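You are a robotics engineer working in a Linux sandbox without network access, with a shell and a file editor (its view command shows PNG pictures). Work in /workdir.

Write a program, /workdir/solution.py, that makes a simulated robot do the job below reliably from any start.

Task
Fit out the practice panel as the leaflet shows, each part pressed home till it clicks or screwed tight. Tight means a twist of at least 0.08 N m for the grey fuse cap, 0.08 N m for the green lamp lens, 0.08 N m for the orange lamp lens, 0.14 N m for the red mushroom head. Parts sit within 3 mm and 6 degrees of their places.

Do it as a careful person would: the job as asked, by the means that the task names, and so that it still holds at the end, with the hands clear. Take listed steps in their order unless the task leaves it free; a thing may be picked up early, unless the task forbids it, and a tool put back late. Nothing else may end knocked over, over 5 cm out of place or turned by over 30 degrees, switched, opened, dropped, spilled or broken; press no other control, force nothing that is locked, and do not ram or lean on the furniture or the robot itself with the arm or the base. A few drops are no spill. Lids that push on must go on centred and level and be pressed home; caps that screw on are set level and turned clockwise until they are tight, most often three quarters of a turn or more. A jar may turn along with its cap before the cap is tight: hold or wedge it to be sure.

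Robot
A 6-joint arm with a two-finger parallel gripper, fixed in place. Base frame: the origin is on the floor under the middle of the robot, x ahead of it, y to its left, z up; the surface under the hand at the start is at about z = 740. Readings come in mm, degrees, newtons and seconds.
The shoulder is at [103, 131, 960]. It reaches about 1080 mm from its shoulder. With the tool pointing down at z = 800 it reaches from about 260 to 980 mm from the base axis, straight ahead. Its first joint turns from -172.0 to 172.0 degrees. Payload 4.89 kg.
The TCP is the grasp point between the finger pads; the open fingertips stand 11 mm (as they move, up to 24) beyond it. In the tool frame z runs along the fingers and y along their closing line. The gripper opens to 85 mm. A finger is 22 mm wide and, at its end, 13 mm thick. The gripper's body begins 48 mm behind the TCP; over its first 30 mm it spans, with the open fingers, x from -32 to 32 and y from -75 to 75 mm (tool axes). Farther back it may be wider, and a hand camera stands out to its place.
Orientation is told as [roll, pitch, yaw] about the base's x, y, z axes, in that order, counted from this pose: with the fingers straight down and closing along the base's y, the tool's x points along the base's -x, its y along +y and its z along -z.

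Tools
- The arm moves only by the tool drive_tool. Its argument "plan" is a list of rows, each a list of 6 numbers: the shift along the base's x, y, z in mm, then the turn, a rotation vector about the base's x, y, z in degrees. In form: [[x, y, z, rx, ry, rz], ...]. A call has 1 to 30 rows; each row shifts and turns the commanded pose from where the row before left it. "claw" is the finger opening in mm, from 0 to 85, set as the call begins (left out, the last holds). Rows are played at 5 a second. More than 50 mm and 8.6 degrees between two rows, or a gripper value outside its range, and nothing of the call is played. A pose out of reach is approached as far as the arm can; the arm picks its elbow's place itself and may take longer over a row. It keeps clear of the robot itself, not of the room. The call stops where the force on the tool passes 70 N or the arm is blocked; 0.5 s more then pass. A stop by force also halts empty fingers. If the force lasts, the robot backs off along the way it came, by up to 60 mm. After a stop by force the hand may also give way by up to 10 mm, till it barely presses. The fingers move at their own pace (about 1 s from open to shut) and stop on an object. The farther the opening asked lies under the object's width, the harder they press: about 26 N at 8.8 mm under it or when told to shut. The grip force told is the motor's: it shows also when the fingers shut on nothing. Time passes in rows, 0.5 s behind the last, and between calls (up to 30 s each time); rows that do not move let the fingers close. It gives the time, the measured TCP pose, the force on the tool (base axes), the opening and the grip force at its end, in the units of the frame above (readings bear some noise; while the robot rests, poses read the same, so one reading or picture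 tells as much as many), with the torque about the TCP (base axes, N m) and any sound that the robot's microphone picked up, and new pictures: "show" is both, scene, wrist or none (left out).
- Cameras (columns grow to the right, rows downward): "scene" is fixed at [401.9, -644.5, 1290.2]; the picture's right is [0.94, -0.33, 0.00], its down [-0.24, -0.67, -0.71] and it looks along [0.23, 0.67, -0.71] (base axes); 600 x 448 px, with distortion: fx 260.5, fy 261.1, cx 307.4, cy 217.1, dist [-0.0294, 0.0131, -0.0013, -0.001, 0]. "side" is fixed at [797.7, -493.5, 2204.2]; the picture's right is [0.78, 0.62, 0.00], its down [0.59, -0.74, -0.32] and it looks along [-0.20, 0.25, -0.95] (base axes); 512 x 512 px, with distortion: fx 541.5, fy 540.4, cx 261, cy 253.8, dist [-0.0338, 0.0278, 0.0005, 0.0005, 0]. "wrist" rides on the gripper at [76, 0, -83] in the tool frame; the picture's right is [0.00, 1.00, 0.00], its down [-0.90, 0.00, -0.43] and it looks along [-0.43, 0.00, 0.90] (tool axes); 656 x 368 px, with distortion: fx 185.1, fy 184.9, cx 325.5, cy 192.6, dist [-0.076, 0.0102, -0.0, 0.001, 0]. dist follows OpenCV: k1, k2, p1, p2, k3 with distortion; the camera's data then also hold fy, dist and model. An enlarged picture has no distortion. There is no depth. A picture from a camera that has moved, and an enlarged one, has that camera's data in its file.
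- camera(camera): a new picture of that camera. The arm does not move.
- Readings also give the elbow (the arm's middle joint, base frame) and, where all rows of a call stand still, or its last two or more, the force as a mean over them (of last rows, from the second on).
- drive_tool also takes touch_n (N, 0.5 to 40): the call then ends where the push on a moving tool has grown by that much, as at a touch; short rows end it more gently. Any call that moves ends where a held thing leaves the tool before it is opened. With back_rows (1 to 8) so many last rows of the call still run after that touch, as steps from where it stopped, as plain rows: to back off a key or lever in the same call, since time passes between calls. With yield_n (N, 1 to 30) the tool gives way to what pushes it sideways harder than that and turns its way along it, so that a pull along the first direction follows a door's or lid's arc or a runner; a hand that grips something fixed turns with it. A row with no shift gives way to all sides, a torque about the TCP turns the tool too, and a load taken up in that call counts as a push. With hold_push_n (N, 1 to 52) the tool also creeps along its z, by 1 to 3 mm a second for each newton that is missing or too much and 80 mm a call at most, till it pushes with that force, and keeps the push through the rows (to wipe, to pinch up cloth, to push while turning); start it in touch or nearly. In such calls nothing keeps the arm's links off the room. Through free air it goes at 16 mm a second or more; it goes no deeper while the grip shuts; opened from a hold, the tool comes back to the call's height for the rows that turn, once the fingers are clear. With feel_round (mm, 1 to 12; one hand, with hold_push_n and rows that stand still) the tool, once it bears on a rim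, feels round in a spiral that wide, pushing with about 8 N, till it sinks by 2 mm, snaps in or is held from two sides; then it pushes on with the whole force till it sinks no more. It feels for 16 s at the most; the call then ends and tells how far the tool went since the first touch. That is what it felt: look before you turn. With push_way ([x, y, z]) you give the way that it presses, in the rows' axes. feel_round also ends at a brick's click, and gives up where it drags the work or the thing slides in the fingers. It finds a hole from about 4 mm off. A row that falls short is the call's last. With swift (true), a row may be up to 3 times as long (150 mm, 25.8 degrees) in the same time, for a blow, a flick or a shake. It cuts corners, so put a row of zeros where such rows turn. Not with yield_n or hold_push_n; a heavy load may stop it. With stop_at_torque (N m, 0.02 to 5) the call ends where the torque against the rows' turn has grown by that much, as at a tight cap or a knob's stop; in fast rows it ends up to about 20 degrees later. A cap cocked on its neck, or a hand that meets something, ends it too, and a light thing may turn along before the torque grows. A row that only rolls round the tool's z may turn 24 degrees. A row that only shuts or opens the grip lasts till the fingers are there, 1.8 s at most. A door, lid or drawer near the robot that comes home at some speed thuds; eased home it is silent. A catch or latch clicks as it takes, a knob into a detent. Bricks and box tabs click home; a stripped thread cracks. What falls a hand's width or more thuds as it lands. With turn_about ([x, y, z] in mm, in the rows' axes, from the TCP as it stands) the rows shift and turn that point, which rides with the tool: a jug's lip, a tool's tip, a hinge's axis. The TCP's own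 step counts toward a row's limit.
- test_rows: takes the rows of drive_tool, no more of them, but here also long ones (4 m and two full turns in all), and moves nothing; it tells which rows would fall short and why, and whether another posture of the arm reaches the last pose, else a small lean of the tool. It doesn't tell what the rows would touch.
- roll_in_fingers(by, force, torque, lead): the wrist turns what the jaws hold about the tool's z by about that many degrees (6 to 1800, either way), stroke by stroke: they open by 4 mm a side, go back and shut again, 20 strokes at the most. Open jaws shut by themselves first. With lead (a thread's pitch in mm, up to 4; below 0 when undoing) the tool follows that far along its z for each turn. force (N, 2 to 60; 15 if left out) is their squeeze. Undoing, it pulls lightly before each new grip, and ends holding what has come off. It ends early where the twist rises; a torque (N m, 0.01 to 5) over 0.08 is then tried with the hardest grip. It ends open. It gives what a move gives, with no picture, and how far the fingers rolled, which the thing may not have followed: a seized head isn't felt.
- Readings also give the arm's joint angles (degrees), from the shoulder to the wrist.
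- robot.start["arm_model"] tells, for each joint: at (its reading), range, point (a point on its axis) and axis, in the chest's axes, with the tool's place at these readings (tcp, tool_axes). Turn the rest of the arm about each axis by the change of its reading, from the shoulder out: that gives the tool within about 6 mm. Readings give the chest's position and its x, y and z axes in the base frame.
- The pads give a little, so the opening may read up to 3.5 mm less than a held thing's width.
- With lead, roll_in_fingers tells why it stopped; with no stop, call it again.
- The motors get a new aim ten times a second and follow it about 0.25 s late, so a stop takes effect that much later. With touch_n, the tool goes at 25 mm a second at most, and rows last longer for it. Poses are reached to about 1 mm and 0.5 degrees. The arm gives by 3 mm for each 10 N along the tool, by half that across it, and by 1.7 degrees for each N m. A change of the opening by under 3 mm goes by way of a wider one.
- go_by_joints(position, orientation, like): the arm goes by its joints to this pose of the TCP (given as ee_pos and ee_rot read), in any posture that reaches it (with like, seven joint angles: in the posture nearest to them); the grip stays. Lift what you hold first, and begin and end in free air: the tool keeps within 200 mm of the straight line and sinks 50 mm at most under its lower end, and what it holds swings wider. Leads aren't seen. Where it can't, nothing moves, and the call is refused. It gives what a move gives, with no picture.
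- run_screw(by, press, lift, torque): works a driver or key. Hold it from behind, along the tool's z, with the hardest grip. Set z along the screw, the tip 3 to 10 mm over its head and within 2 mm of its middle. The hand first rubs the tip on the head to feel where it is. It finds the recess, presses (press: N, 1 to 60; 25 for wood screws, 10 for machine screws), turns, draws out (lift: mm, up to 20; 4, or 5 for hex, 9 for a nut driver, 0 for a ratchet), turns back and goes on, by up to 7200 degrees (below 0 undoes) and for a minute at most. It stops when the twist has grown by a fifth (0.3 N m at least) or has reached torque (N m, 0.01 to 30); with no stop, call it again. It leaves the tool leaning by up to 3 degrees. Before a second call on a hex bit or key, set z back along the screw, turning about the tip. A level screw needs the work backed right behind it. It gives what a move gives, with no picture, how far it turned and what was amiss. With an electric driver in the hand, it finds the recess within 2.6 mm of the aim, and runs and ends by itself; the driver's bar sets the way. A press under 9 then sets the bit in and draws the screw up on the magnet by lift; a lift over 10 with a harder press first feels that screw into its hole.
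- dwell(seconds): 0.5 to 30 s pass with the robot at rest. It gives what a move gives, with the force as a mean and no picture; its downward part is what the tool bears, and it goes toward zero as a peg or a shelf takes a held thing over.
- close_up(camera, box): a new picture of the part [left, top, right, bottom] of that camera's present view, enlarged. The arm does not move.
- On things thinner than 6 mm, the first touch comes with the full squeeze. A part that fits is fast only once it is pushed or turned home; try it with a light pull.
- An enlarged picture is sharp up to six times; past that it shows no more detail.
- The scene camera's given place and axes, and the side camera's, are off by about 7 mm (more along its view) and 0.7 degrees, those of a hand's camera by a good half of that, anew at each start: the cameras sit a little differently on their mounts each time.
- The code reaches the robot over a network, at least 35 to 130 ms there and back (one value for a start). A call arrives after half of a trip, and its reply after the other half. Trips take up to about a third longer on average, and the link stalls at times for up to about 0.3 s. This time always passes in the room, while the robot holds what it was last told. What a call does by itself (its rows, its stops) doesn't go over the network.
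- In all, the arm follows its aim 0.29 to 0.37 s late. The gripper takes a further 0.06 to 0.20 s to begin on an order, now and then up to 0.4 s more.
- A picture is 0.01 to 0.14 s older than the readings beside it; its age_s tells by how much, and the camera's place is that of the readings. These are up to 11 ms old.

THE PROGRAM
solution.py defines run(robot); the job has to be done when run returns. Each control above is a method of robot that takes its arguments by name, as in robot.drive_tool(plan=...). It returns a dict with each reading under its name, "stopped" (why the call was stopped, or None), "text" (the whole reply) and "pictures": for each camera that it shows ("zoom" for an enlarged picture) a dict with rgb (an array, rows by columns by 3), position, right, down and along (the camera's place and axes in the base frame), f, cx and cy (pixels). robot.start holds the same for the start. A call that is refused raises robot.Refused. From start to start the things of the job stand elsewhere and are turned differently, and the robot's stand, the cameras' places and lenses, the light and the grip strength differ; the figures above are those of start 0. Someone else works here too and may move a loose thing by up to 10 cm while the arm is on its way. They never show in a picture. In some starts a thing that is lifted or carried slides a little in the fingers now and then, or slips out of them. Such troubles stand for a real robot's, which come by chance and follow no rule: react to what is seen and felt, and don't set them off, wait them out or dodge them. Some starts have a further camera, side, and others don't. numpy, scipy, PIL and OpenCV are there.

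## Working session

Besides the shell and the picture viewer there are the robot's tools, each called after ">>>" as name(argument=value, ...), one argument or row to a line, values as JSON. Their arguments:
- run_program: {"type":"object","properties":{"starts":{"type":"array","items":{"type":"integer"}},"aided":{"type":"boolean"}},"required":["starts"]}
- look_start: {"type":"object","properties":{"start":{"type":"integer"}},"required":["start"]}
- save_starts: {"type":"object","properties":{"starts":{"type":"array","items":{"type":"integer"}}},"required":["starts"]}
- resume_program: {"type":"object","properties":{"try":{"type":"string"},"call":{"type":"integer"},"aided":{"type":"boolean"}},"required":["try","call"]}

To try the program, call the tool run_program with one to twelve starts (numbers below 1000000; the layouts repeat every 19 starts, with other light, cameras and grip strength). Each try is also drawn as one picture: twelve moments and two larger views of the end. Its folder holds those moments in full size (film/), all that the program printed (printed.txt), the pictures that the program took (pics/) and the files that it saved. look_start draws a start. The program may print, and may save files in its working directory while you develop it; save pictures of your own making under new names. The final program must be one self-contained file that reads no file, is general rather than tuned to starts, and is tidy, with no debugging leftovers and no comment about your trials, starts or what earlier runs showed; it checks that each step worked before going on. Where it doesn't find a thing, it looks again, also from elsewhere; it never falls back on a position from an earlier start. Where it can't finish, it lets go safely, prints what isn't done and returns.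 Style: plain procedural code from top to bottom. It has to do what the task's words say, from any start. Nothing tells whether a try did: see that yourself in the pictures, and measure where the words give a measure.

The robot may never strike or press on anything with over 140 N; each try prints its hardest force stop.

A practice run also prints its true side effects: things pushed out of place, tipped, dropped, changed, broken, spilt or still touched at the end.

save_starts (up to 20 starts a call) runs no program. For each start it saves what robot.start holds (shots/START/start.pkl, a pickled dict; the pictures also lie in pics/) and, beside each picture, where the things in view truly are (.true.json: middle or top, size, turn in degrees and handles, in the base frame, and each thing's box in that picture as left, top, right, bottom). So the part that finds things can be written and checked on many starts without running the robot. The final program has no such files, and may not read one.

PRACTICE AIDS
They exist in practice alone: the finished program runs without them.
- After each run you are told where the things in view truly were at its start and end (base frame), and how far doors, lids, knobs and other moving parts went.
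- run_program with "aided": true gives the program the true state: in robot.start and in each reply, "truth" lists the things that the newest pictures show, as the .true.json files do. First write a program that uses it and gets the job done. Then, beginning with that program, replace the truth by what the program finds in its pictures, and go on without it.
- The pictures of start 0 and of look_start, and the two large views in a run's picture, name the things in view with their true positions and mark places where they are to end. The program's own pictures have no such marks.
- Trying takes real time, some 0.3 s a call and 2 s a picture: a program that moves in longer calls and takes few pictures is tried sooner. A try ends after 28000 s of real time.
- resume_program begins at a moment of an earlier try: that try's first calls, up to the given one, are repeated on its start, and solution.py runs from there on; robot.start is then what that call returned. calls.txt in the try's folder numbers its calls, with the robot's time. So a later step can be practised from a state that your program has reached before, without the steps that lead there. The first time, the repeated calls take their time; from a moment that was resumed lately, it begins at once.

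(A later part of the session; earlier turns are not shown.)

```bash
cd /workdir; ls; wc -l src/*; cat dev/mk.sh; cat dev/wrap.py; cat src/1_geometry.py src/2_models.py
```

```text
dev
pics
runs
shots
solution.py
src
start0
   84 src/1_geometry.py
  224 src/2_models.py
  241 src/3_vision.py
  223 src/4_arm.py
  125 src/5_looking.py
  171 src/6_finding.py
  225 src/7_gripping.py
  103 src/8_fitting.py
   70 src/9_run.py
 1466 total
cd /workdir; cat src/[0-9]*.py > solution.py; [ "$1" = final ] || cat dev/wrap.py >> solution.py; python3 -m pyflakes solution.py 2>/dev/null | head; wc -l solution.py


# ======== development wrapper
import pickle as _pk, time as _time, traceback as _tb
DBG = {'views': []}
_photograph = photograph
def photograph(world, point, width):
    v = _photograph(world, point, width); v['n'] = len(DBG['views']); DBG['views'].append(v); return v
def _slim(o):
    if isinstance(o, dict): return {k: _slim(v) for k, v in o.items() if k not in ('robot', 'coarse', 'tones', 'maps', 'pictures') and not (k == 'rgb' and 'n' in o)}
    if isinstance(o, (list, tuple)): return [_slim(v) for v in o]
    return o
def _fmt(a):
    if isinstance(a, (float, np.floating)): return f'{a:.2f}'
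    if isinstance(a, (np.ndarray, list, tuple)): return '[' + ' '.join(_fmt(v) for v in a) + ']'
    return str(a)
_log = []
def LOG(*a):
    w = DBG.get('world'); _log.append(f"{w['reading']['t']:.0f}s c{_calls[0]} p{len(DBG['views'])} " + ' '.join(_fmt(v) for v in a))
    open('log.txt', 'a').write(_log[-1] + '\n')
_print = print
def print(*a): LOG('PRINT', *a); _print(*a)
_calls = [0]
class _Count:
    def __init__(s, r): s._r = r; s.start = r.start; s.Refused = r.Refused
    def __getattr__(s, n):
        def f(**k):
            _calls[0] += 1; r = getattr(s._r, n)(**k)
            if r.get('stopped') or r.get('heard'): LOG('  !', n, str(r.get('stopped'))[:110], r.get('heard'), r.get('ee_pos'), r.get('force'), r.get('gripper_width'))
            return r
        return f
_run = run
def run(robot):
    t = _time.time(), _time.process_time()
    try: _run(_Count(robot))
    except Exception: LOG(_tb.format_exc()); _print(_tb.format_exc()[-400:])
    _pk.dump(_slim(DBG), open('dbg.pkl', 'wb'))
    _print('real', round(_time.time() - t[0]), 'cpu', round(_time.process_time() - t[1]), 'pics', len(DBG['views']))
"""Fits out the practice panel as its leaflet shows.

The wrist camera finds the panel, is calibrated on it, and surveys the bench by matching solid
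models of the parts to its pictures. Each part is then measured from close by, picked up, checked
in the hand, and pressed or screwed home. A part that lies on its side or out of reach is first
stood on a free spot. Lengths are in mm, angles in degrees, forces in N; poses are 4 x 4 matrices.
"""
import itertools
import math

import cv2
import numpy as np
from scipy.optimize import least_squares
from scipy.spatial import ConvexHull
from scipy.spatial.transform import Rotation


# ---------------------------------------------------------------- poses

UP = np.array([0.0, 0.0, 1.0])
STILL = [0.0] * 6


def shift(x=0.0, y=0.0, z=0.0):
    pose = np.eye(4)
    pose[:3, 3] = x, y, z
    return pose


def turn(axis, degrees):
    i, j = {"x": (1, 2), "y": (2, 0), "z": (0, 1)}[axis]
    c, s = math.cos(math.radians(degrees)), math.sin(math.radians(degrees))
    pose = np.eye(4)
    pose[[i, i, j, j], [i, j, i, j]] = c, -s, s, c
    return pose


def frame(position, x_axis, z_axis):
    """The pose with this z axis whose x axis is as near as can be to the given one."""
    z = unit(z_axis)
    x = unit(x_axis - z * (z @ x_axis))
    pose = shift(*position)
    pose[:3, :3] = np.c_[x, np.cross(z, x), z]
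    return pose


def nudge(change):
    pose = shift(*change[:3])
    pose[:3, :3] = Rotation.from_rotvec(change[3:6], degrees=True).as_matrix()
    return pose


def moved(pose, change):
    """The pose shifted along, and turned in place about, the axes that it is given in."""
    result = nudge(np.r_[0, 0, 0, change[3:6]]) @ pose
    result[:3, 3] = pose[:3, 3] + change[:3]
    return result


def difference(start, end):
    rotation = Rotation.from_matrix(end[:3, :3] @ start[:3, :3].T)
    return np.r_[end[:3, 3] - start[:3, 3], rotation.as_rotvec(degrees=True)]


def inverse(pose):
    return np.linalg.inv(pose)


def apply(pose, points):
    return np.asarray(points, float) @ pose[:3, :3].T + pose[:3, 3]


def length(vector):
    return float(np.linalg.norm(vector))


def unit(vectors):
    return vectors / np.linalg.norm(vectors, axis=-1, keepdims=True)


def angle_between(a, b):
    return math.degrees(math.acos(np.clip(unit(a) @ unit(b), -1, 1)))


# ---------------------------------------------------------------- what the things look like
# A shape is a list of convex bodies, each a colour and its corners. A part's shape stands on
# z = 0, turned as it sits in the panel. The panel's x runs to its back and its y to its left.

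def block(colour, x, y, size_x, size_y, bottom, top, bevel=0.0):
    insets = bevel * (1 - np.eye(3)) if bevel else np.zeros((1, 3))
    half = np.array([size_x, size_y, top - bottom]) / 2
    signs = np.array(list(itertools.product((-1, 1), repeat=3)))
    return [(colour, np.vstack([(x, y, (bottom + top) / 2) + signs * (half - inset) for inset in insets]))]


def walls(colour, x, y, size_x, size_y, bottom, top, wall):
    bodies = []
    for side in (-1, 1):
        bodies += block(colour, x, y + side * (size_y - wall) / 2, size_x, wall, bottom, top)
        bodies += block(colour, x + side * (size_x - wall) / 2, y, wall, size_y - 2 * wall, bottom, top)
    return bodies


def lathe(colour, x, y, *profile):
    """A round body from (radius, height) pairs."""
    sides = 32 if profile[0][0] > 4 else 20
    angles = np.arange(sides) * 2 * np.pi / sides
    ring = np.c_[np.cos(angles), np.sin(angles), np.zeros(sides)] * 2 / (1 + np.cos(np.pi / sides))
    return [(colour, np.vstack([ring * radius + (x, y, z) for radius, z in profile]))]


def module_shape(colour, top):
    return block(colour, 0, 0, 56, 30, 5, 56, 1.5) + block(colour, 0, 0, 56, 30, 0, 7) + top


def terminal_shape(colour, size, screws):
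    bodies = block(colour, 0, 0, size, 17, 8.2, 24.3, 1) + block(colour, 0, 0, size - 1.8, 11.3, 0, 9.2)
    for i in range(screws):
        bodies += lathe("steel", (i - (screws - 1) / 2) * 5.2, 0, (1.8, 24.3), (1.8, 24.6))
    return bodies


def relay_shape():
    bodies = block("veiled black", 0, 0, 28, 21, 7, 9.8) + lathe("copper", 0, 0, (5.9, 13), (5.9, 31.2))
    bodies += block("veiled steel", 0, 0, 20.6, 12.8, 31.2, 32.7)
    for side in (-1, 1):
        bodies += block("veiled steel", 9.55 * side, 0, 1.5, 12.8, 10, 31.2)
    return bodies + block("unseen", 0, 0, 28, 21, 9.8, 41) + block("unseen", 0, 0, 20, 12, 0, 7)


def fuse_shape():
    return (lathe("steel", 0, 0, (4.9, 0), (4.9, 9)) + lathe("white", 0, 0, (4.7, 9), (4.7, 29))
            + lathe("steel", 0, 0, (4.9, 29), (4.9, 37.3), (4.2, 38)))


def cap_shape(colour, bore, *profile):
    return lathe(colour, 0, 0, *profile) + lathe(colour, 0, 0, (bore, -0.05), (bore, 0.05))


def lens_shape(colour):
    return cap_shape(colour, 11.5, (14.8, 0), (15, 14), (13.55, 19.5), (8, 23))


def mushroom_shape():
    return cap_shape("red", 6.5, (12, 0), (12, 13.8)) + lathe("red", 0, 0, (19.9, 13.8), (19.9, 21.8), (15.8, 25.9), (6, 28))


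def panel_shape():
    bodies = block("white", -3, 0, 210, 410, -3, 30, 3)
    for i, colour in enumerate(("black", "white", "blue", "red")):
        bodies += walls(colour, 15, 165 - 50 * i, 64, 38, 30, 43.85, 3.5)
        bodies += block("yellow", 18.65 + 5 * i, 165 - 50 * i, 5.8, 22.5, 30, 35.7)
    for y in (-50, -100, -150):
        bodies += block("black", 20, y, 65.9, 30, 28, 43.7, 1.95) + block("black", 20, y, 31.2, 26.4, 41.7, 51.7)
        for dx, dy in itertools.product((-26, 26), (-9, 0, 9)):
            bodies += lathe("steel", 20 + dx, y + dy, (2.75, 44.4), (2.75, 44.65))
    for y in (160, 95):
        bodies += lathe("black", -65, y, (12, 30), (12, 34.3), (11.5, 34.8)) + lathe("black", -65, y, (9, 34.8), (9, 51.65))
        bodies += lathe("black", -65, y, (5.5, 51.6), (5.5, 51.7))
    for y, colour in ((15, "green"), (-55, "orange")):
        bodies += lathe(colour, -65, y, (16.9, 30), (16.9, 36.9), (16.1, 37.7))
        bodies += lathe("white", -65, y, (10.9, 37.7), (10.9, 44.75), (10.3, 45.35))
        bodies += lathe("unseen", -65, y, (5, 45), (5, 54))
    bodies += lathe("yellow", -65, -145, (30, 29.9), (30, 30.05))
    bodies += lathe("black", -65, -145, (13.9, 30), (13.9, 48.8), (13.3, 49.4))
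    bodies += lathe("steel", -65, -145, (6, 49.4), (6, 59.7), (5.2, 60.5))
    for side in (-1, 1):
        bodies += block("dark", 85, -85 + 103.05 * side, 31.8, 4, 28, 58.7, 0.8)
        bodies += block("dark", 85 + 11.75 * side, -85, 1.5, 202, 30, 55.5)
        bodies += block("unseen", -3, 213 * side, 130, 18, 0, 5)
    return bodies


def tray_shape():
    bodies = block("dark", 0, 0, 133.4, 158.3, -2, 6, 1.5)
    for y in (-50, 0, 50):
        bodies += walls("dark", 40.7, y, 38, 31, 6, 15.7, 3)
    bodies += walls("dark", -34.2, 59, 38, 21, 6, 12, 3) + walls("dark", -34.2, 20, 28, 21, 6, 12, 3)
    return bodies + lathe("dark", -34.2, -21.4, (10, 6), (10, 19.6)) + lathe("dark", -34.2, -61.3, (10, 6), (10, 19.6))


def leaflet_shape():
    return [("paper", np.array([(x, y, z) for y in (-207, 207) for x, z in ((0, 0), (150, 263), (192, 0))], float))]


SHAPES = {
    "panel": panel_shape(),
    "tray": tray_shape(),
    "leaflet": leaflet_shape(),
    "power module": module_shape("black", block("yellow", -10, 0, 26, 20, 55, 57.3, 0.3)),
    "processor module": module_shape("white", block("dark", -10, 0, 26, 20, 55, 57.3, 0.3)),
    "input module": module_shape("blue", walls("green", -8, 0, 34, 18, 56, 64, 2.5)),
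    "output module": module_shape("red", walls("orange", -8, 0, 23.6, 18, 56, 64, 2.5)),
    "green terminal block": terminal_shape("green", 30, 5),
    "orange terminal block": terminal_shape("orange", 19.6, 3),
    "relay": relay_shape(),
    "duct cover": block("grey", 0, 0, 31, 200, 0, 9, 0.6),
    "fuse": fuse_shape(),
    "fuse cap": cap_shape("dark", 9.5, (12.8, 0), (12.9, 26), (10.8, 28)),
    "mushroom head": mushroom_shape(),
    "orange lens": lens_shape("orange"),
    "green lens": lens_shape("green"),
}


def sample_edges(corners, hull, spacing):
    """Rows of point, direction, both faces' normals and weight along a body's edges."""
    rows, normals = [], hull.equations[:, :3]
    for face, neighbours in enumerate(hull.neighbors):
        for k, other in enumerate(neighbours):
            if other > face and normals[face] @ normals[other] < 0.9999:
                a, b = corners[np.delete(hull.simplices[face], k)]
                span = length(b - a)
                count = max(1, round(span / spacing))
                rest = np.r_[(b - a) / span, normals[face], normals[other], span / count / spacing]
                rows += [np.r_[a + (b - a) * (i + 0.5) / count, rest] for i in range(count)]
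    return np.array(rows)


def sample_faces(corners, hull, spacing):
    """Rows of point and normal, spread evenly over a body's faces."""
    triangles = corners[hull.simplices]
    sides = triangles[:, 1:] - triangles[:, :1]
    areas = np.cumsum(np.linalg.norm(np.cross(sides[:, 0], sides[:, 1]), axis=1) / 2)
    index = np.arange(max(1, round(areas[-1] / spacing ** 2))) + 0.5
    face = np.searchsorted(areas, index / len(index) * areas[-1])
    shares = index[:, None] * (0.75488, 0.56984) % 1
    shares = np.where(shares.sum(1, keepdims=True) > 1, 1 - shares, shares)
    return np.c_[triangles[face, 0] + (shares[:, :, None] * sides[face]).sum(1), hull.equations[face, :3]]


def build_model(shape):
    """What is needed to find a thing in pictures and to keep clear of it."""
    corners = np.vstack([points for _, points in shape])
    low, high = corners.min(0), corners.max(0)
    spacing = math.sqrt(length(high - low)) / 5
    edges, faces, colours, solids, skin = [], [], [], [], []
    for colour, points in shape:
        hull = ConvexHull(points)
        skin += [sample_edges(points, hull, 6)[:, :3], sample_faces(points, hull, 12)[:, :3]]
        if colour != "unseen":
            edges.append(sample_edges(points, hull, spacing))
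            faces.append(sample_faces(points, hull, 2 * spacing))
            colours += [colour] * len(faces[-1])
            middle = points.mean(0)
            solids.append((np.unique(hull.equations.round(5), axis=0), middle, np.linalg.norm(points - middle, axis=1).max()))
    skin = np.vstack(skin)
    skin = skin[np.unique((skin / 2.5).round(), axis=0, return_index=True)[1]]
    return {"edges": np.vstack(edges), "faces": np.vstack(faces), "colours": np.array(colours), "solids": solids,
            "skin": skin, "corners": corners[ConvexHull(corners).vertices], "middle": (low + high) / 2,
            "size": high - low, "aspects": {}}


DOWN, ON_END, ON_SIDE, UPSIDE_DOWN = (0, 0, -1), (1, 0, 0), (0, 1, 0), (0, 0, 1)

# colour, patch: a part shows as a patch of this colour, at least this wide.
# turns: how often it looks the same in a full turn (0: it is round). rests: the sides that it can lie on.
# widths: what the fingers close on, by the grip's turn about the part's axis, the best first.
# tips: the fingertips' heights on the standing part, the best first. waist: the height at which a slanted grip takes it.
# depth: how far over its seat it starts to go in. push: the force that puts it there.
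# lead, torque, travel: its thread's pitch, the twist to tighten it with, and how far down the thread takes it.
MODULE = dict(patch=18, turns=1, rests=(DOWN, ON_END, ON_SIDE, (-1, 0, 0), (0, -1, 0), UPSIDE_DOWN),
              widths={90: 56, 0: 30}, tips=(30, 38), waist=32, depth=14, push=25)
BOX = dict(patch=7, turns=2, rests=(DOWN, ON_END, ON_SIDE, UPSIDE_DOWN))
TERMINAL = dict(BOX, tips=(12,), waist=16, depth=8, push=14)
ROUND = dict(patch=11, turns=0, rests=(DOWN, ON_END, UPSIDE_DOWN), push=5)
LENS = dict(ROUND, widths={0: 30}, tips=(6,), waist=9, depth=16, lead=1.5, torque=0.12, travel=2.9)
PARTS = {
    "tray": dict(colour="dark", patch=70, turns=1, rests=(DOWN,)),
    "input module": dict(MODULE, colour="blue"),
    "output module": dict(MODULE, colour="red"),
    "power module": dict(MODULE, colour="black"),
    "processor module": dict(MODULE, colour="white"),
    "duct cover": dict(BOX, colour="grey", patch=35, rests=(DOWN,), widths={90: 31}, tips=(1.5,), waist=5, depth=9, push=10),
    "mushroom head": dict(ROUND, colour="red", rests=(DOWN, ON_END, (0.868, 0, -0.497), UPSIDE_DOWN), widths={0: 39.8},
                          tips=(11,), waist=18, depth=11, lead=1.5, torque=0.2, travel=4.5),
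    "orange lens": dict(LENS, colour="orange"),
    "green lens": dict(LENS, colour="green"),
    "green terminal block": dict(TERMINAL, colour="green", widths={90: 30, 0: 17}),
    "orange terminal block": dict(TERMINAL, colour="orange", widths={90: 19.6, 0: 17}),
    "fuse cap": dict(ROUND, colour="dark", widths={0: 25.8}, tips=(12,), waist=15, depth=23, lead=2, torque=0.12, travel=3.8),
    "relay": dict(BOX, colour="veiled steel", widths={90: 28, 0: 21}, tips=(17, 24), waist=25, depth=7, push=25),
    "fuse": dict(ROUND, colour="white", patch=5, rests=(DOWN, ON_END), widths={0: 9.8}, tips=(25,), waist=22, depth=22),
}

# The leaflet's steps in order: the part, its seat on the panel, and the step that it builds on.
STEPS = [
    ("power module", (15, 165, 30), None),
    ("processor module", (15, 115, 30), None),
    ("input module", (15, 65, 30), None),
    ("output module", (15, 15, 30), None),
    ("green terminal block", (7, 65, 86), 2),
    ("orange terminal block", (7, 15, 86), 3),
    ("relay", (20, -50, 45), None),
    ("relay", (20, -100, 45), None),
    ("relay", (20, -150, 45), None),
    ("duct cover", (85, -85, 50.5), None),
    ("fuse", (-65, 160, 30), None),
    ("fuse", (-65, 95, 30), None),
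    ("fuse cap", (-65, 160, 45), 10),
    ("fuse cap", (-65, 95, 45), 11),
    ("mushroom head", (-65, -145, 50), None),
    ("orange lens", (-65, -55, 38.5), None),
    ("green lens", (-65, 15, 38.5), None),
]
MODELS = {kind: build_model(shape) for kind, shape in SHAPES.items()}
```

```bash
cd /workdir; cat src/3_vision.py src/4_arm.py
```

```text
# ---------------------------------------------------------------- matching models to pictures

# Each colour beside the bench top's: log of red / green, of blue / green and of brightness,
# then how far its hue and its brightness may stray.
COLOURS = {
    "bench": (0.00, 0.00, -0.10, 0.018, 0.30),
    "red": (0.88, 0.20, -0.60, 0.15, 0.40),
    "orange": (0.42, -0.70, -0.30, 0.17, 0.40),
    "yellow": (0.02, -1.10, 0.00, 0.18, 0.30),
    "green": (-0.80, -0.33, -0.55, 0.18, 0.40),
    "blue": (-0.37, 0.68, -0.65, 0.12, 0.40),
    "black": (-0.09, 0.17, -1.10, 0.04, 0.28),
    "dark": (-0.11, 0.19, -0.70, 0.04, 0.25),
    "grey": (-0.12, 0.20, -0.15, 0.04, 0.25),
    "steel": (-0.08, 0.14, -0.05, 0.04, 0.35),
    "white": (-0.09, 0.16, 0.15, 0.04, 0.25),
    "paper": (-0.09, 0.16, 0.10, 0.04, 0.35),
    "veiled black": (-0.05, 0.08, -0.70, 0.03, 0.30),
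    "veiled steel": (-0.06, 0.07, -0.05, 0.03, 0.30),
    "copper": (0.08, 0.05, -0.55, 0.04, 0.25),
}
BENCH_HUE = np.array([0.087, -0.235])
DIRECTIONS = 8


def pixel(view, points):
    seen = (points - view["pose"][:3, 3]) @ view["pose"][:3, :3]
    return view["f"] * seen[..., :2] / np.maximum(seen[..., 2:], 1) + view["centre"]


def in_picture(view, pixels, margin=4):
    height, width = view["rgb"].shape[:2]
    return ((pixels > margin) & (pixels < (width - 1 - margin, height - 1 - margin))).all(-1)


def point_at(view, pixels, z):
    """Where the line of sight through the pixels comes down to this height."""
    flat = (np.asarray(pixels, float) - view["centre"]) / view["f"]
    rays = np.concatenate([flat, np.ones_like(flat[..., :1])], -1) @ view["pose"][:3, :3].T
    return view["pose"][:3, 3] + rays * (z - view["pose"][2, 3]) / np.minimum(rays[..., 2:], -0.05)


def tones(rgb):
    return cv2.GaussianBlur(16 * np.sqrt(rgb.astype(np.float32) + 4), (0, 0), 0.8)


def hues(rgb):
    """Log of red / green, of blue / green and of brightness, less the bench top's."""
    logs = np.log(cv2.GaussianBlur(rgb.astype(np.float32), (0, 0), 0.6) + 12)
    values = np.dstack([logs[..., 0] - logs[..., 1], logs[..., 2] - logs[..., 1], (logs[..., 0] + logs[..., 1] + logs[..., 2]) / 3])
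    sample = values[::3, ::3].reshape(-1, 3)
    bench = np.r_[BENCH_HUE, np.median(sample[:, 2])]
    for reach in (0.08, 0.05, 0.03):
        alike = np.linalg.norm(sample[:, :2] - bench[:2], axis=1) < reach
        if alike.mean() > 0.03:
            bench = np.median(sample[alike], axis=0)
    return values - bench.astype(np.float32)


def feature_maps(rgb):
    """How strong an edge each pixel has in each direction, then how likely it is of each colour, from 0 to 255."""
    channels, maps = cv2.split(tones(rgb)), []
    slopes = [(cv2.Sobel(channel, -1, 1, 0) / 8, cv2.Sobel(channel, -1, 0, 1) / 8) for channel in channels]
    across = [np.sqrt(sum((du * math.sin(angle) - dv * math.cos(angle)) ** 2 for du, dv in slopes))
              for angle in np.arange(DIRECTIONS) * math.pi / DIRECTIONS]
    for i in range(DIRECTIONS):
        edge = np.maximum(across[i] - across[i - DIRECTIONS // 2], 0)
        maps.append(cv2.GaussianBlur(edge / (edge + 5), (0, 0), 0.7))
    red, blue, light = cv2.split(hues(rgb))
    likeness = [np.exp(-(((red - r) ** 2 + (blue - b) ** 2) / hue ** 2 + ((light - lit) / shade) ** 2).clip(0, 80) / 4)
                for r, b, lit, hue, shade in COLOURS.values()]
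    maps += [like / (like + likeness[0] + 0.1) for like in likeness]
    return np.uint8(255 * np.array(maps))


def coarse(view, grain):
    """The view with pixels about this many mm wide, and with its feature maps."""
    scale = min(1.0, view["grain"] / grain)
    if scale not in view["coarse"]:
        rgb = cv2.resize(view["rgb"], None, fx=scale, fy=scale, interpolation=cv2.INTER_AREA)
        view["coarse"][scale] = dict(view, rgb=rgb, f=view["f"] * scale, centre=(view["centre"] + 0.5) * scale - 0.5,
                                     grain=view["grain"] / scale, tones=tones(rgb), maps=feature_maps(rgb), coarse={})
    return view["coarse"][scale]


def hidden(model, points, eye):
    """Which points the model's bodies hide from the eye, all in the model's axes."""
    result, rays = np.zeros(len(points), bool), unit(eye - points)
    for planes, middle, radius in model["solids"]:
        offset = middle - points
        near = ((offset ** 2).sum(1) - np.maximum((offset * rays).sum(1), 0) ** 2 < radius ** 2) & ~result
        depth = points[near] @ planes[:, :3].T + planes[:, 3] + 0.03
        rate = rays[near] @ planes[:, :3].T
        crossing = -depth / np.where(abs(rate) < 1e-9, 1e-9, rate)
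        inward = rate <= -1e-9
        result[near] = np.where(inward, crossing, 0).max(1).clip(0) < np.where(inward, 1e9, crossing).min(1)
    return result


def visible_edges(model, eye):
    """The outlines and sharp creases that show from the eye."""
    edges = model["edges"]
    rays = eye - edges[:, :3]
    first, second = (rays * edges[:, 6:9]).sum(1) > 0, (rays * edges[:, 9:12]).sum(1) > 0
    sharp = (edges[:, 6:9] * edges[:, 9:12]).sum(1) < 0.8
    edges = edges[(first != second) | (first & sharp)]
    return edges[~hidden(model, edges[:, :3], eye)]


def aspect(model, eye):
    """A thinned set of the edges, and of the coloured points, that show from about this side."""
    side = tuple((5 * unit(eye - model["middle"])).round())
    if side not in model["aspects"]:
        eye = model["middle"] + 400 * unit(np.array(side))
        count = int(60 + length(model["size"]))
        edges, faces = visible_edges(model, eye), model["faces"]
        shares = np.cumsum(edges[:, 12].clip(0, 1))
        edges = edges[np.searchsorted(shares, (np.arange(count) + 0.5) / count * shares[-1])]
        facing = (unit(eye - faces[:, :3]) * faces[:, 3:]).sum(1).clip(0)
        shares = np.cumsum(facing * ~hidden(model, faces[:, :3], eye))
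        chosen = np.searchsorted(shares, (np.arange(count) + 0.5) / count * shares[-1])
        layers = [DIRECTIONS + list(COLOURS).index(name) for name in model["colours"][chosen]]
        model["aspects"][side] = edges, faces[chosen, :3], np.array(layers)
    return model["aspects"][side]


def agreement(kind, pose, view, offsets):
    """How well the edges and the colours of a coarse view agree with the pose under each level shift."""
    model = MODELS[kind]
    edges, faces, layers = aspect(model, apply(inverse(pose), view["pose"][:3, 3]))
    pixels = pixel(view, apply(pose, np.vstack([edges[:, :3], faces])))
    along = pixel(view, apply(pose, edges[:, :3] + edges[:, 3:6])) - pixels[:len(edges)]
    directions = (np.arctan2(along[:, 1], along[:, 0]) / np.pi * DIRECTIONS).round().astype(int) % DIRECTIONS
    middle = pixel(view, apply(pose, model["middle"]) + np.eye(3) * (1, 1, 0))
    steps = (offsets @ (middle[:2] - middle[2])).round().astype(int)
    _, height, width = view["maps"].shape
    u, v = pixels.round().astype(int).T
    index = (np.r_[directions, layers] * height + v) * width + u + (steps[:, 1] * width + steps[:, 0])[:, None]
    inside = in_picture(view, pixels).reshape(2, -1)
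    values = view["maps"].take(index, mode="clip").reshape(len(offsets), 2, -1)
    return np.einsum("ijk,jk->ij", values, np.float32(inside / 255)) / np.maximum(inside.sum(1), 0.6 * len(edges))


def search(kind, poses, views, span, step):
    """Each pose shifted to where it agrees best with the coarse views, as (score, pose), best first."""
    line = np.arange(-span, span + 0.01, step)
    offsets = np.array(list(itertools.product(line, line)))
    found = []
    for pose in poses:
        scores = np.mean([agreement(kind, pose, view, offsets).prod(1) for view in views], axis=0)
        found.append((math.sqrt(scores.max()), shift(*offsets[scores.argmax()]) @ pose))
    return sorted(found, key=lambda entry: -entry[0])


def trace(kind, pose, view, reach, screens=()):
    """Looks across each visible edge for the picture's own edge, up to reach pixels to either side."""
    eye = view["pose"][:3, 3]
    edges = visible_edges(MODELS[kind], apply(inverse(pose), eye))
    keep = in_picture(view, pixel(view, apply(pose, edges[:, :3])))
    for screen in screens:
        back = inverse(screen["pose"])
        keep &= ~hidden(MODELS[screen["kind"]], apply(back @ pose, edges[:, :3]), apply(back, eye))
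    edges = edges[keep]
    if len(edges) < 10:
        return None
    pixels = pixel(view, apply(pose, edges[:, :3]))
    along = unit(pixel(view, apply(pose, edges[:, :3] + edges[:, 3:6])) - pixels)
    across = along[:, ::-1] * (1, -1)
    steps = np.arange(-reach - 1, reach + 1.25, 0.5)
    places = pixels[:, None] + steps[:, None] * across[:, None]
    profile = sum(cv2.remap(view["tones"], np.float32(places + side * along[:, None]), None, cv2.INTER_LINEAR,
                            borderMode=cv2.BORDER_REPLICATE) for side in (-1.5, 0, 1.5)) / 3
    slope = np.linalg.norm(profile[:, 2:] - profile[:, :-2], axis=2)
    before, middle, after, steps = slope[:, :-2], slope[:, 1:-1], slope[:, 2:], steps[2:-2]
    merit = ((middle >= before) & (middle > after)) * middle / (middle + 8) * np.exp(-0.5 * (steps / (0.6 * reach)) ** 2)
    best = np.arange(len(edges)), merit.argmax(1)
    a, b, c = before[best], middle[best], after[best]
    seen = (merit[best] > 0) & (b > 2.5)
    miss = np.where(seen, steps[best[1]] + 0.25 * (a - c) / np.minimum(a - 2 * b + c, -1e-6), 0)
    return {"view": view, "points": edges[:, :3], "pixels": pixels + across * miss[:, None], "across": across,
            "miss": miss, "share": edges[:, 12].clip(0, 1), "strength": seen * b / (b + 10)}


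def misses(traced, pose, camera):
    """The weighted distances in pixels between the model's edges and the traced ones."""
    pixels = pixel(dict(traced["view"], pose=camera), apply(pose, traced["points"]))
    return ((pixels - traced["pixels"]) * traced["across"]).sum(1) * np.sqrt(traced["strength"] * traced["share"])


def refine(kind, pose, views, freedom, reaches, screens=()):
    """Fits the pose to the views' edges; freedom's rows are the shifts and turns that it may make."""
    for reach in reaches:
        traces = [traced for traced in (trace(kind, pose, view, reach, screens) for view in views) if traced]

        def errors(amounts):
            trial = moved(pose, amounts @ freedom)
            return np.concatenate([misses(t, trial, t["view"]["pose"]) for t in traces] + [0.1 * amounts])

        amounts = least_squares(errors, np.zeros(len(freedom)), loss="cauchy", f_scale=reach / 5, max_nfev=8).x
        pose = moved(pose, amounts @ freedom)
    return pose


def fit_quality(kind, pose, views, screens=()):
    """For each view, the share of the model's visible edges that lie on an edge of the picture."""
    shares = []
    for view in views:
        traced = trace(kind, pose, view, 3, screens)
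        hit = np.minimum(traced["strength"] * 2.5, 1) * np.exp(-0.5 * traced["miss"] ** 2) if traced else None
        shares.append(float(np.average(hit, weights=traced["share"])) if traced else 0.0)
    return shares


def looks_alike(first, second):
    a, b = np.array(COLOURS.get(first, COLOURS["steel"])), np.array(COLOURS[second])
    return first == "paper" or length(a[:2] - b[:2]) < 2 * (a[3] + b[3]) and abs(a[2] - b[2]) < 0.62


def covered(view, things, colour=None, rim=0.0):
    """The pixels on the things, or up to rim mm from them; with a colour, only on their bodies that look like it."""
    mask = np.zeros(view["rgb"].shape[:2], np.uint8)
    for thing in things:
        for name, corners in SHAPES[thing["kind"]]:
            if colour is None or looks_alike(name, colour):
                pixels = pixel(view, apply(thing["pose"], corners))
                if abs(pixels).max() < 1e4:
                    cv2.fillConvexPoly(mask, cv2.convexHull(pixels.round().astype(np.int32)), 1)
    return cv2.dilate(mask, np.ones((2 * round(rim / view["grain"]) + 1,) * 2, np.uint8)) > 0


def colour_map(view, colour):
    return view["maps"][DIRECTIONS + list(COLOURS).index(colour)] / np.float32(255)


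def patches(view, colour, least, explained=False):
    """The middles of a coarse view's patches of this colour that are at least so many mm wide, leaving out explained pixels."""
    mask = np.uint8((colour_map(view, colour) > 0.55) & np.logical_not(explained))
    _, _, stats, middles = cv2.connectedComponentsWithStats(cv2.morphologyEx(mask, cv2.MORPH_OPEN, np.ones((3, 3), np.uint8)))
    return middles[1:][stats[1:, cv2.CC_STAT_AREA] * view["grain"] ** 2 > least ** 2]


# ---------------------------------------------------------------- the arm and the room round it

UPPER_ARM, FOREARM, SIDESTEP, WRIST, HAND = 425.0, 392.0, 134.0, 100.0, 242.0
ROLL_LIMIT = 168.0


def wrist_axes(world, position, pointing):
    """The wrist's centre, the arm plane's outward and sideways axes, and the fifth joint's axis."""
    centre = position - HAND * pointing
    x, y, _ = centre - world["shoulder"]
    waist = math.atan2(y, x) - math.asin(SIDESTEP / max(math.hypot(x, y), SIDESTEP))
    outward, sideways = np.array([math.cos(waist), math.sin(waist), 0]), np.array([-math.sin(waist), math.cos(waist), 0])
    return centre, outward, sideways, unit(np.cross(pointing, sideways) + 1e-9)


def roll_of(world, pose):
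    """The last joint's angle at this pose of the tool."""
    axis = wrist_axes(world, pose[:3, 3], pose[:3, 2])[3]
    return math.degrees(math.atan2(-pose[:3, 0] @ np.cross(pose[:3, 2], axis), -pose[:3, 0] @ axis))


def rolled_pose(world, position, pointing, roll):
    return frame(position, -wrist_axes(world, position, pointing)[3], pointing) @ turn("z", roll)


def links(world, pose):
    """Points along the wrist and forearm at this pose of the tool; None where the arm can't take it."""
    centre, outward, sideways, axis = wrist_axes(world, pose[:3, 3], pose[:3, 2])
    joint = centre - WRIST * axis - SIDESTEP * sideways
    out, up = (joint - world["shoulder"]) @ outward, joint[2] - world["shoulder"][2]
    span = math.hypot(out, up)
    if not (230 < span < UPPER_ARM + FOREARM - 5 and out > 110 and abs(pose[:3, 2] @ sideways) < 0.93):
        return None
    rise = math.atan2(up, out) + math.acos((span ** 2 + UPPER_ARM ** 2 - FOREARM ** 2) / (2 * span * UPPER_ARM))
    elbow = world["shoulder"] + UPPER_ARM * (math.cos(rise) * outward + math.sin(rise) * UP)
    return np.array([centre, centre + 60 * pose[:3, 2], centre - WRIST * axis, joint, (3 * joint + elbow) / 4])


def reachable(world, pose):
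    return links(world, pose) is not None and abs(roll_of(world, pose)) < ROLL_LIMIT


def fingertip(width):
    """How far the fingertips stand beyond the TCP at this opening."""
    return 11 + (math.sqrt(57.15 ** 2 - (width / 2 - 5) ** 2) - 43.1) * 13 / 14


def hand_boxes(opening, gap=0.0):
    """Boxes (lowest x, y, z, highest x, y, z) round one half of the hand, its fingers anywhere from gap to opening."""
    tip = fingertip(max(gap, 10.0))
    return np.array([(-11, gap / 2, -40, 11, opening / 2 + 15, tip),
                     (-15, gap / 2, -50, 15, opening / 2 + 33, tip - 35),
                     (-20, 0, -90, 20, 75, tip - 58),
                     (-40, 0, -190, 40, 45, -48),
                     (38, 0, -110, 100, 26, -60)], float)


def placed_things(world, without=None):
    return [thing for thing in world["things"] if thing is not without and thing["pose"] is not None]


def obstacles(world, without=None):
    """Points all over everything that stands on the bench."""
    things = placed_things(world, without)
    return np.vstack([np.zeros((1, 3))] + [apply(thing["pose"], MODELS[thing["kind"]]["skin"]) for thing in things])


def height_over_bench(world, pose, boxes):
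    """How high each of the hand's boxes is above the bench."""
    middles, halves = (boxes[:, :3] + boxes[:, 3:]) / 2, (boxes[:, 3:] - boxes[:, :3]) / 2
    slope = np.array([pose[2, 0], -abs(pose[2, 1]), pose[2, 2]])
    return pose[2, 3] + middles @ slope - halves @ abs(slope) - world["bench"]


def clearance(world, pose, boxes, points):
    """The least distance, up to 30 mm, from the hand and arm to the points; negative if out of reach."""
    arm = links(world, pose)
    if arm is None:
        return -100.0
    tall = points[points[:, 2] > arm[:, 2].min() - 90]
    room = min(30.0, np.linalg.norm(tall[:, None] - arm, axis=2).min(initial=1e3) - 60, arm[:, 2].min() - 60 - world["bench"])
    local = (points[((points - pose[:3, 3]) ** 2).sum(1) < 230 ** 2] - pose[:3, 3]) @ pose[:3, :3]
    local[:, 1] = abs(local[:, 1])
    local = local[((local > boxes[:, :3].min(0) - 30) & (local < boxes[:, 3:].max(0) + 30)).all(1)][:, None]
    outside = np.maximum(boxes[:, :3] - local, local - boxes[:, 3:])
    distances = np.linalg.norm(outside.clip(0), axis=2) + np.minimum(outside.max(2), 0)
    return min(room, distances.min(initial=1e3))


def free_air(world, pose, boxes, points):
    return min(clearance(world, pose, boxes, points), height_over_bench(world, pose, boxes).min())


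def note(world, reply):
    """Keeps the robot's latest reading, and notices if the held part is gone."""
    world["reading"], held = reply, world["held"]
    if held and reply["gripper_width"] < held["width"] - 6:
        world["held"] = None
        held["thing"].update(pose=None, last_seen=hand_pose(world)[:3, 3])
        raise RuntimeError("it slipped out of the fingers")
    return reply


def hand_pose(world):
    reading = world["reading"]
    pose = shift(*reading["ee_pos"])
    pose[:3, :3] = Rotation.from_euler("xyz", reading["ee_rot"], degrees=True).as_matrix()
    return pose @ turn("y", 180)


def drive(world, rows, **options):
    world["opening"] = options.get("claw", world["opening"])
    return note(world, world["robot"].drive_tool(plan=[[float(v) for v in row] for row in rows], **options))


def follow(world, poses, **options):
    """Drives through the poses and comes to rest; tells why it stopped short, if it did."""
    rows = [difference(a, b) for a, b in zip([hand_pose(world)] + poses, poses)] + [STILL] * 2
    calls = math.ceil(len(rows) / 30)
    for part in np.array_split(np.array(rows), calls):
        if drive(world, part, **options)["stopped"]:
            break
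    return world["reading"]["stopped"]


def glide(world, goal, step=40.0, **options):
    """Moves straight to a pose nearby."""
    start = hand_pose(world)
    change = difference(start, goal)
    count = max(1, math.ceil(length(change[:3]) / step), math.ceil(length(change[3:]) / 8))
    return follow(world, [moved(start, change * (i + 1) / count) for i in range(count)], **options)


def settle(world, goal):
    """Works off what the arm's friction has left of the way to the pose."""
    for _ in range(3):
        change = difference(hand_pose(world), goal)
        if length(change[:3]) > 0.3 or length(change[3:]) > 0.3:
            glide(world, goal)


def stretch(world, start, end):
    """Poses a row apart on the straight way between two, turning so that the last joint stays in its range."""
    rolls = roll_of(world, start), roll_of(world, end)
    count = max(1, math.ceil(length(end[:3, 3] - start[:3, 3]) / 45), math.ceil(length(difference(start, end)[3:]) / 8))
    while True:
        poses = []
        for share in (np.arange(count) + 1) / count:
            mixed = start + share * (end - start)
            poses.append(rolled_pose(world, mixed[:3, 3], unit(mixed[:3, 2]), rolls[0] + share * (rolls[1] - rolls[0])))
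        worst = max(length(difference(a, b)[3:]) for a, b in zip([start] + poses, poses))
        if worst < 8.3 or count > 150:
            return poses
        count = math.ceil(count * worst / 8)


def raised(world, pose, z, inward):
    """The pose at another height, drawn toward the robot by at least so much, and as far as its reach needs."""
    toward = unit((world["shoulder"] - pose[:3, 3]) * (1, 1, 0))
    for amount in range(inward, inward + 300, 20):
        result = rolled_pose(world, np.r_[pose[:2, 3], z] + amount * toward, pose[:3, 2], roll_of(world, pose))
        if links(world, result) is not None:
            return result
    return shift(z=z - pose[2, 3]) @ pose


def laden_boxes(kind, grip, width):
    """The hand's boxes with one more round the part that it holds."""
    corners = apply(grip, MODELS[kind]["corners"])
    corners[:, 1] = abs(corners[:, 1])
    return np.vstack([hand_boxes(width), np.r_[corners.min(0) * (1, 0, 1), corners.max(0)]])


def moving_boxes(world):
    held = world["held"]
    return laden_boxes(held["thing"]["kind"], held["grip"], held["width"]) if held else hand_boxes(world["opening"])


def stand_off(world, pose, way, boxes, points):
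    """The pose drawn back this way till the hand is in free air, as far as the arm reaches; None if it can't draw back."""
    result = None
    for distance in range(45, 160, 15):
        drawn = shift(*way * distance) @ pose
        if not reachable(world, drawn):
            break
        result = drawn
        if free_air(world, drawn, boxes, points) >= 22:
            break
    return result


def plan_route(world, goal):
    """Poses that lead to the goal clear of everything, going no higher than is needed; None if there are none."""
    start, boxes, points = hand_pose(world), moving_boxes(world), obstacles(world)

    ends = [free_air(world, pose, boxes, points) for pose in (start, goal)]
    level = max(start[2, 3], goal[2, 3])
    detours = [[]] + [[raised(world, pose, level + lift, inward) for pose in (start, goal)]
                      for inward in (0, 80, 200) for lift in (0, 30, 60, 100, 160, 240)]
    for wanted in (22.0, 10.0, 3.0):
        for detour in detours:
            corners = [start] + detour + [goal]
            poses = [pose for a, b in zip(corners, corners[1:]) if length(difference(a, b)) > 0.01 for pose in stretch(world, a, b)]
            checked = (moved(a, difference(a, b) * share) for a, b in zip([start] + poses, poses) for share in (0.5, 1))
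            if all(free_air(world, pose, boxes, points) >= min(wanted, ends[0] - 1 + length((pose - start)[:3, 3]) / 8,
                                                               ends[1] - 1 + length((pose - goal)[:3, 3]) / 8) for pose in checked):
                return poses
    return None


def travel(world, goal, **options):
    """Goes to the pose through free air."""
    world["opening"] = max(world["opening"], options.get("claw", 0))
    route = plan_route(world, goal)
    if route is None:
        raise RuntimeError("no clear way for the hand")
    stopped = follow(world, route, **options)
    if stopped:
        raise RuntimeError(f"the hand was stopped on its way: {stopped}")
    if length(difference(hand_pose(world), goal)) > 8:
        raise RuntimeError("the hand fell short of its goal")
```

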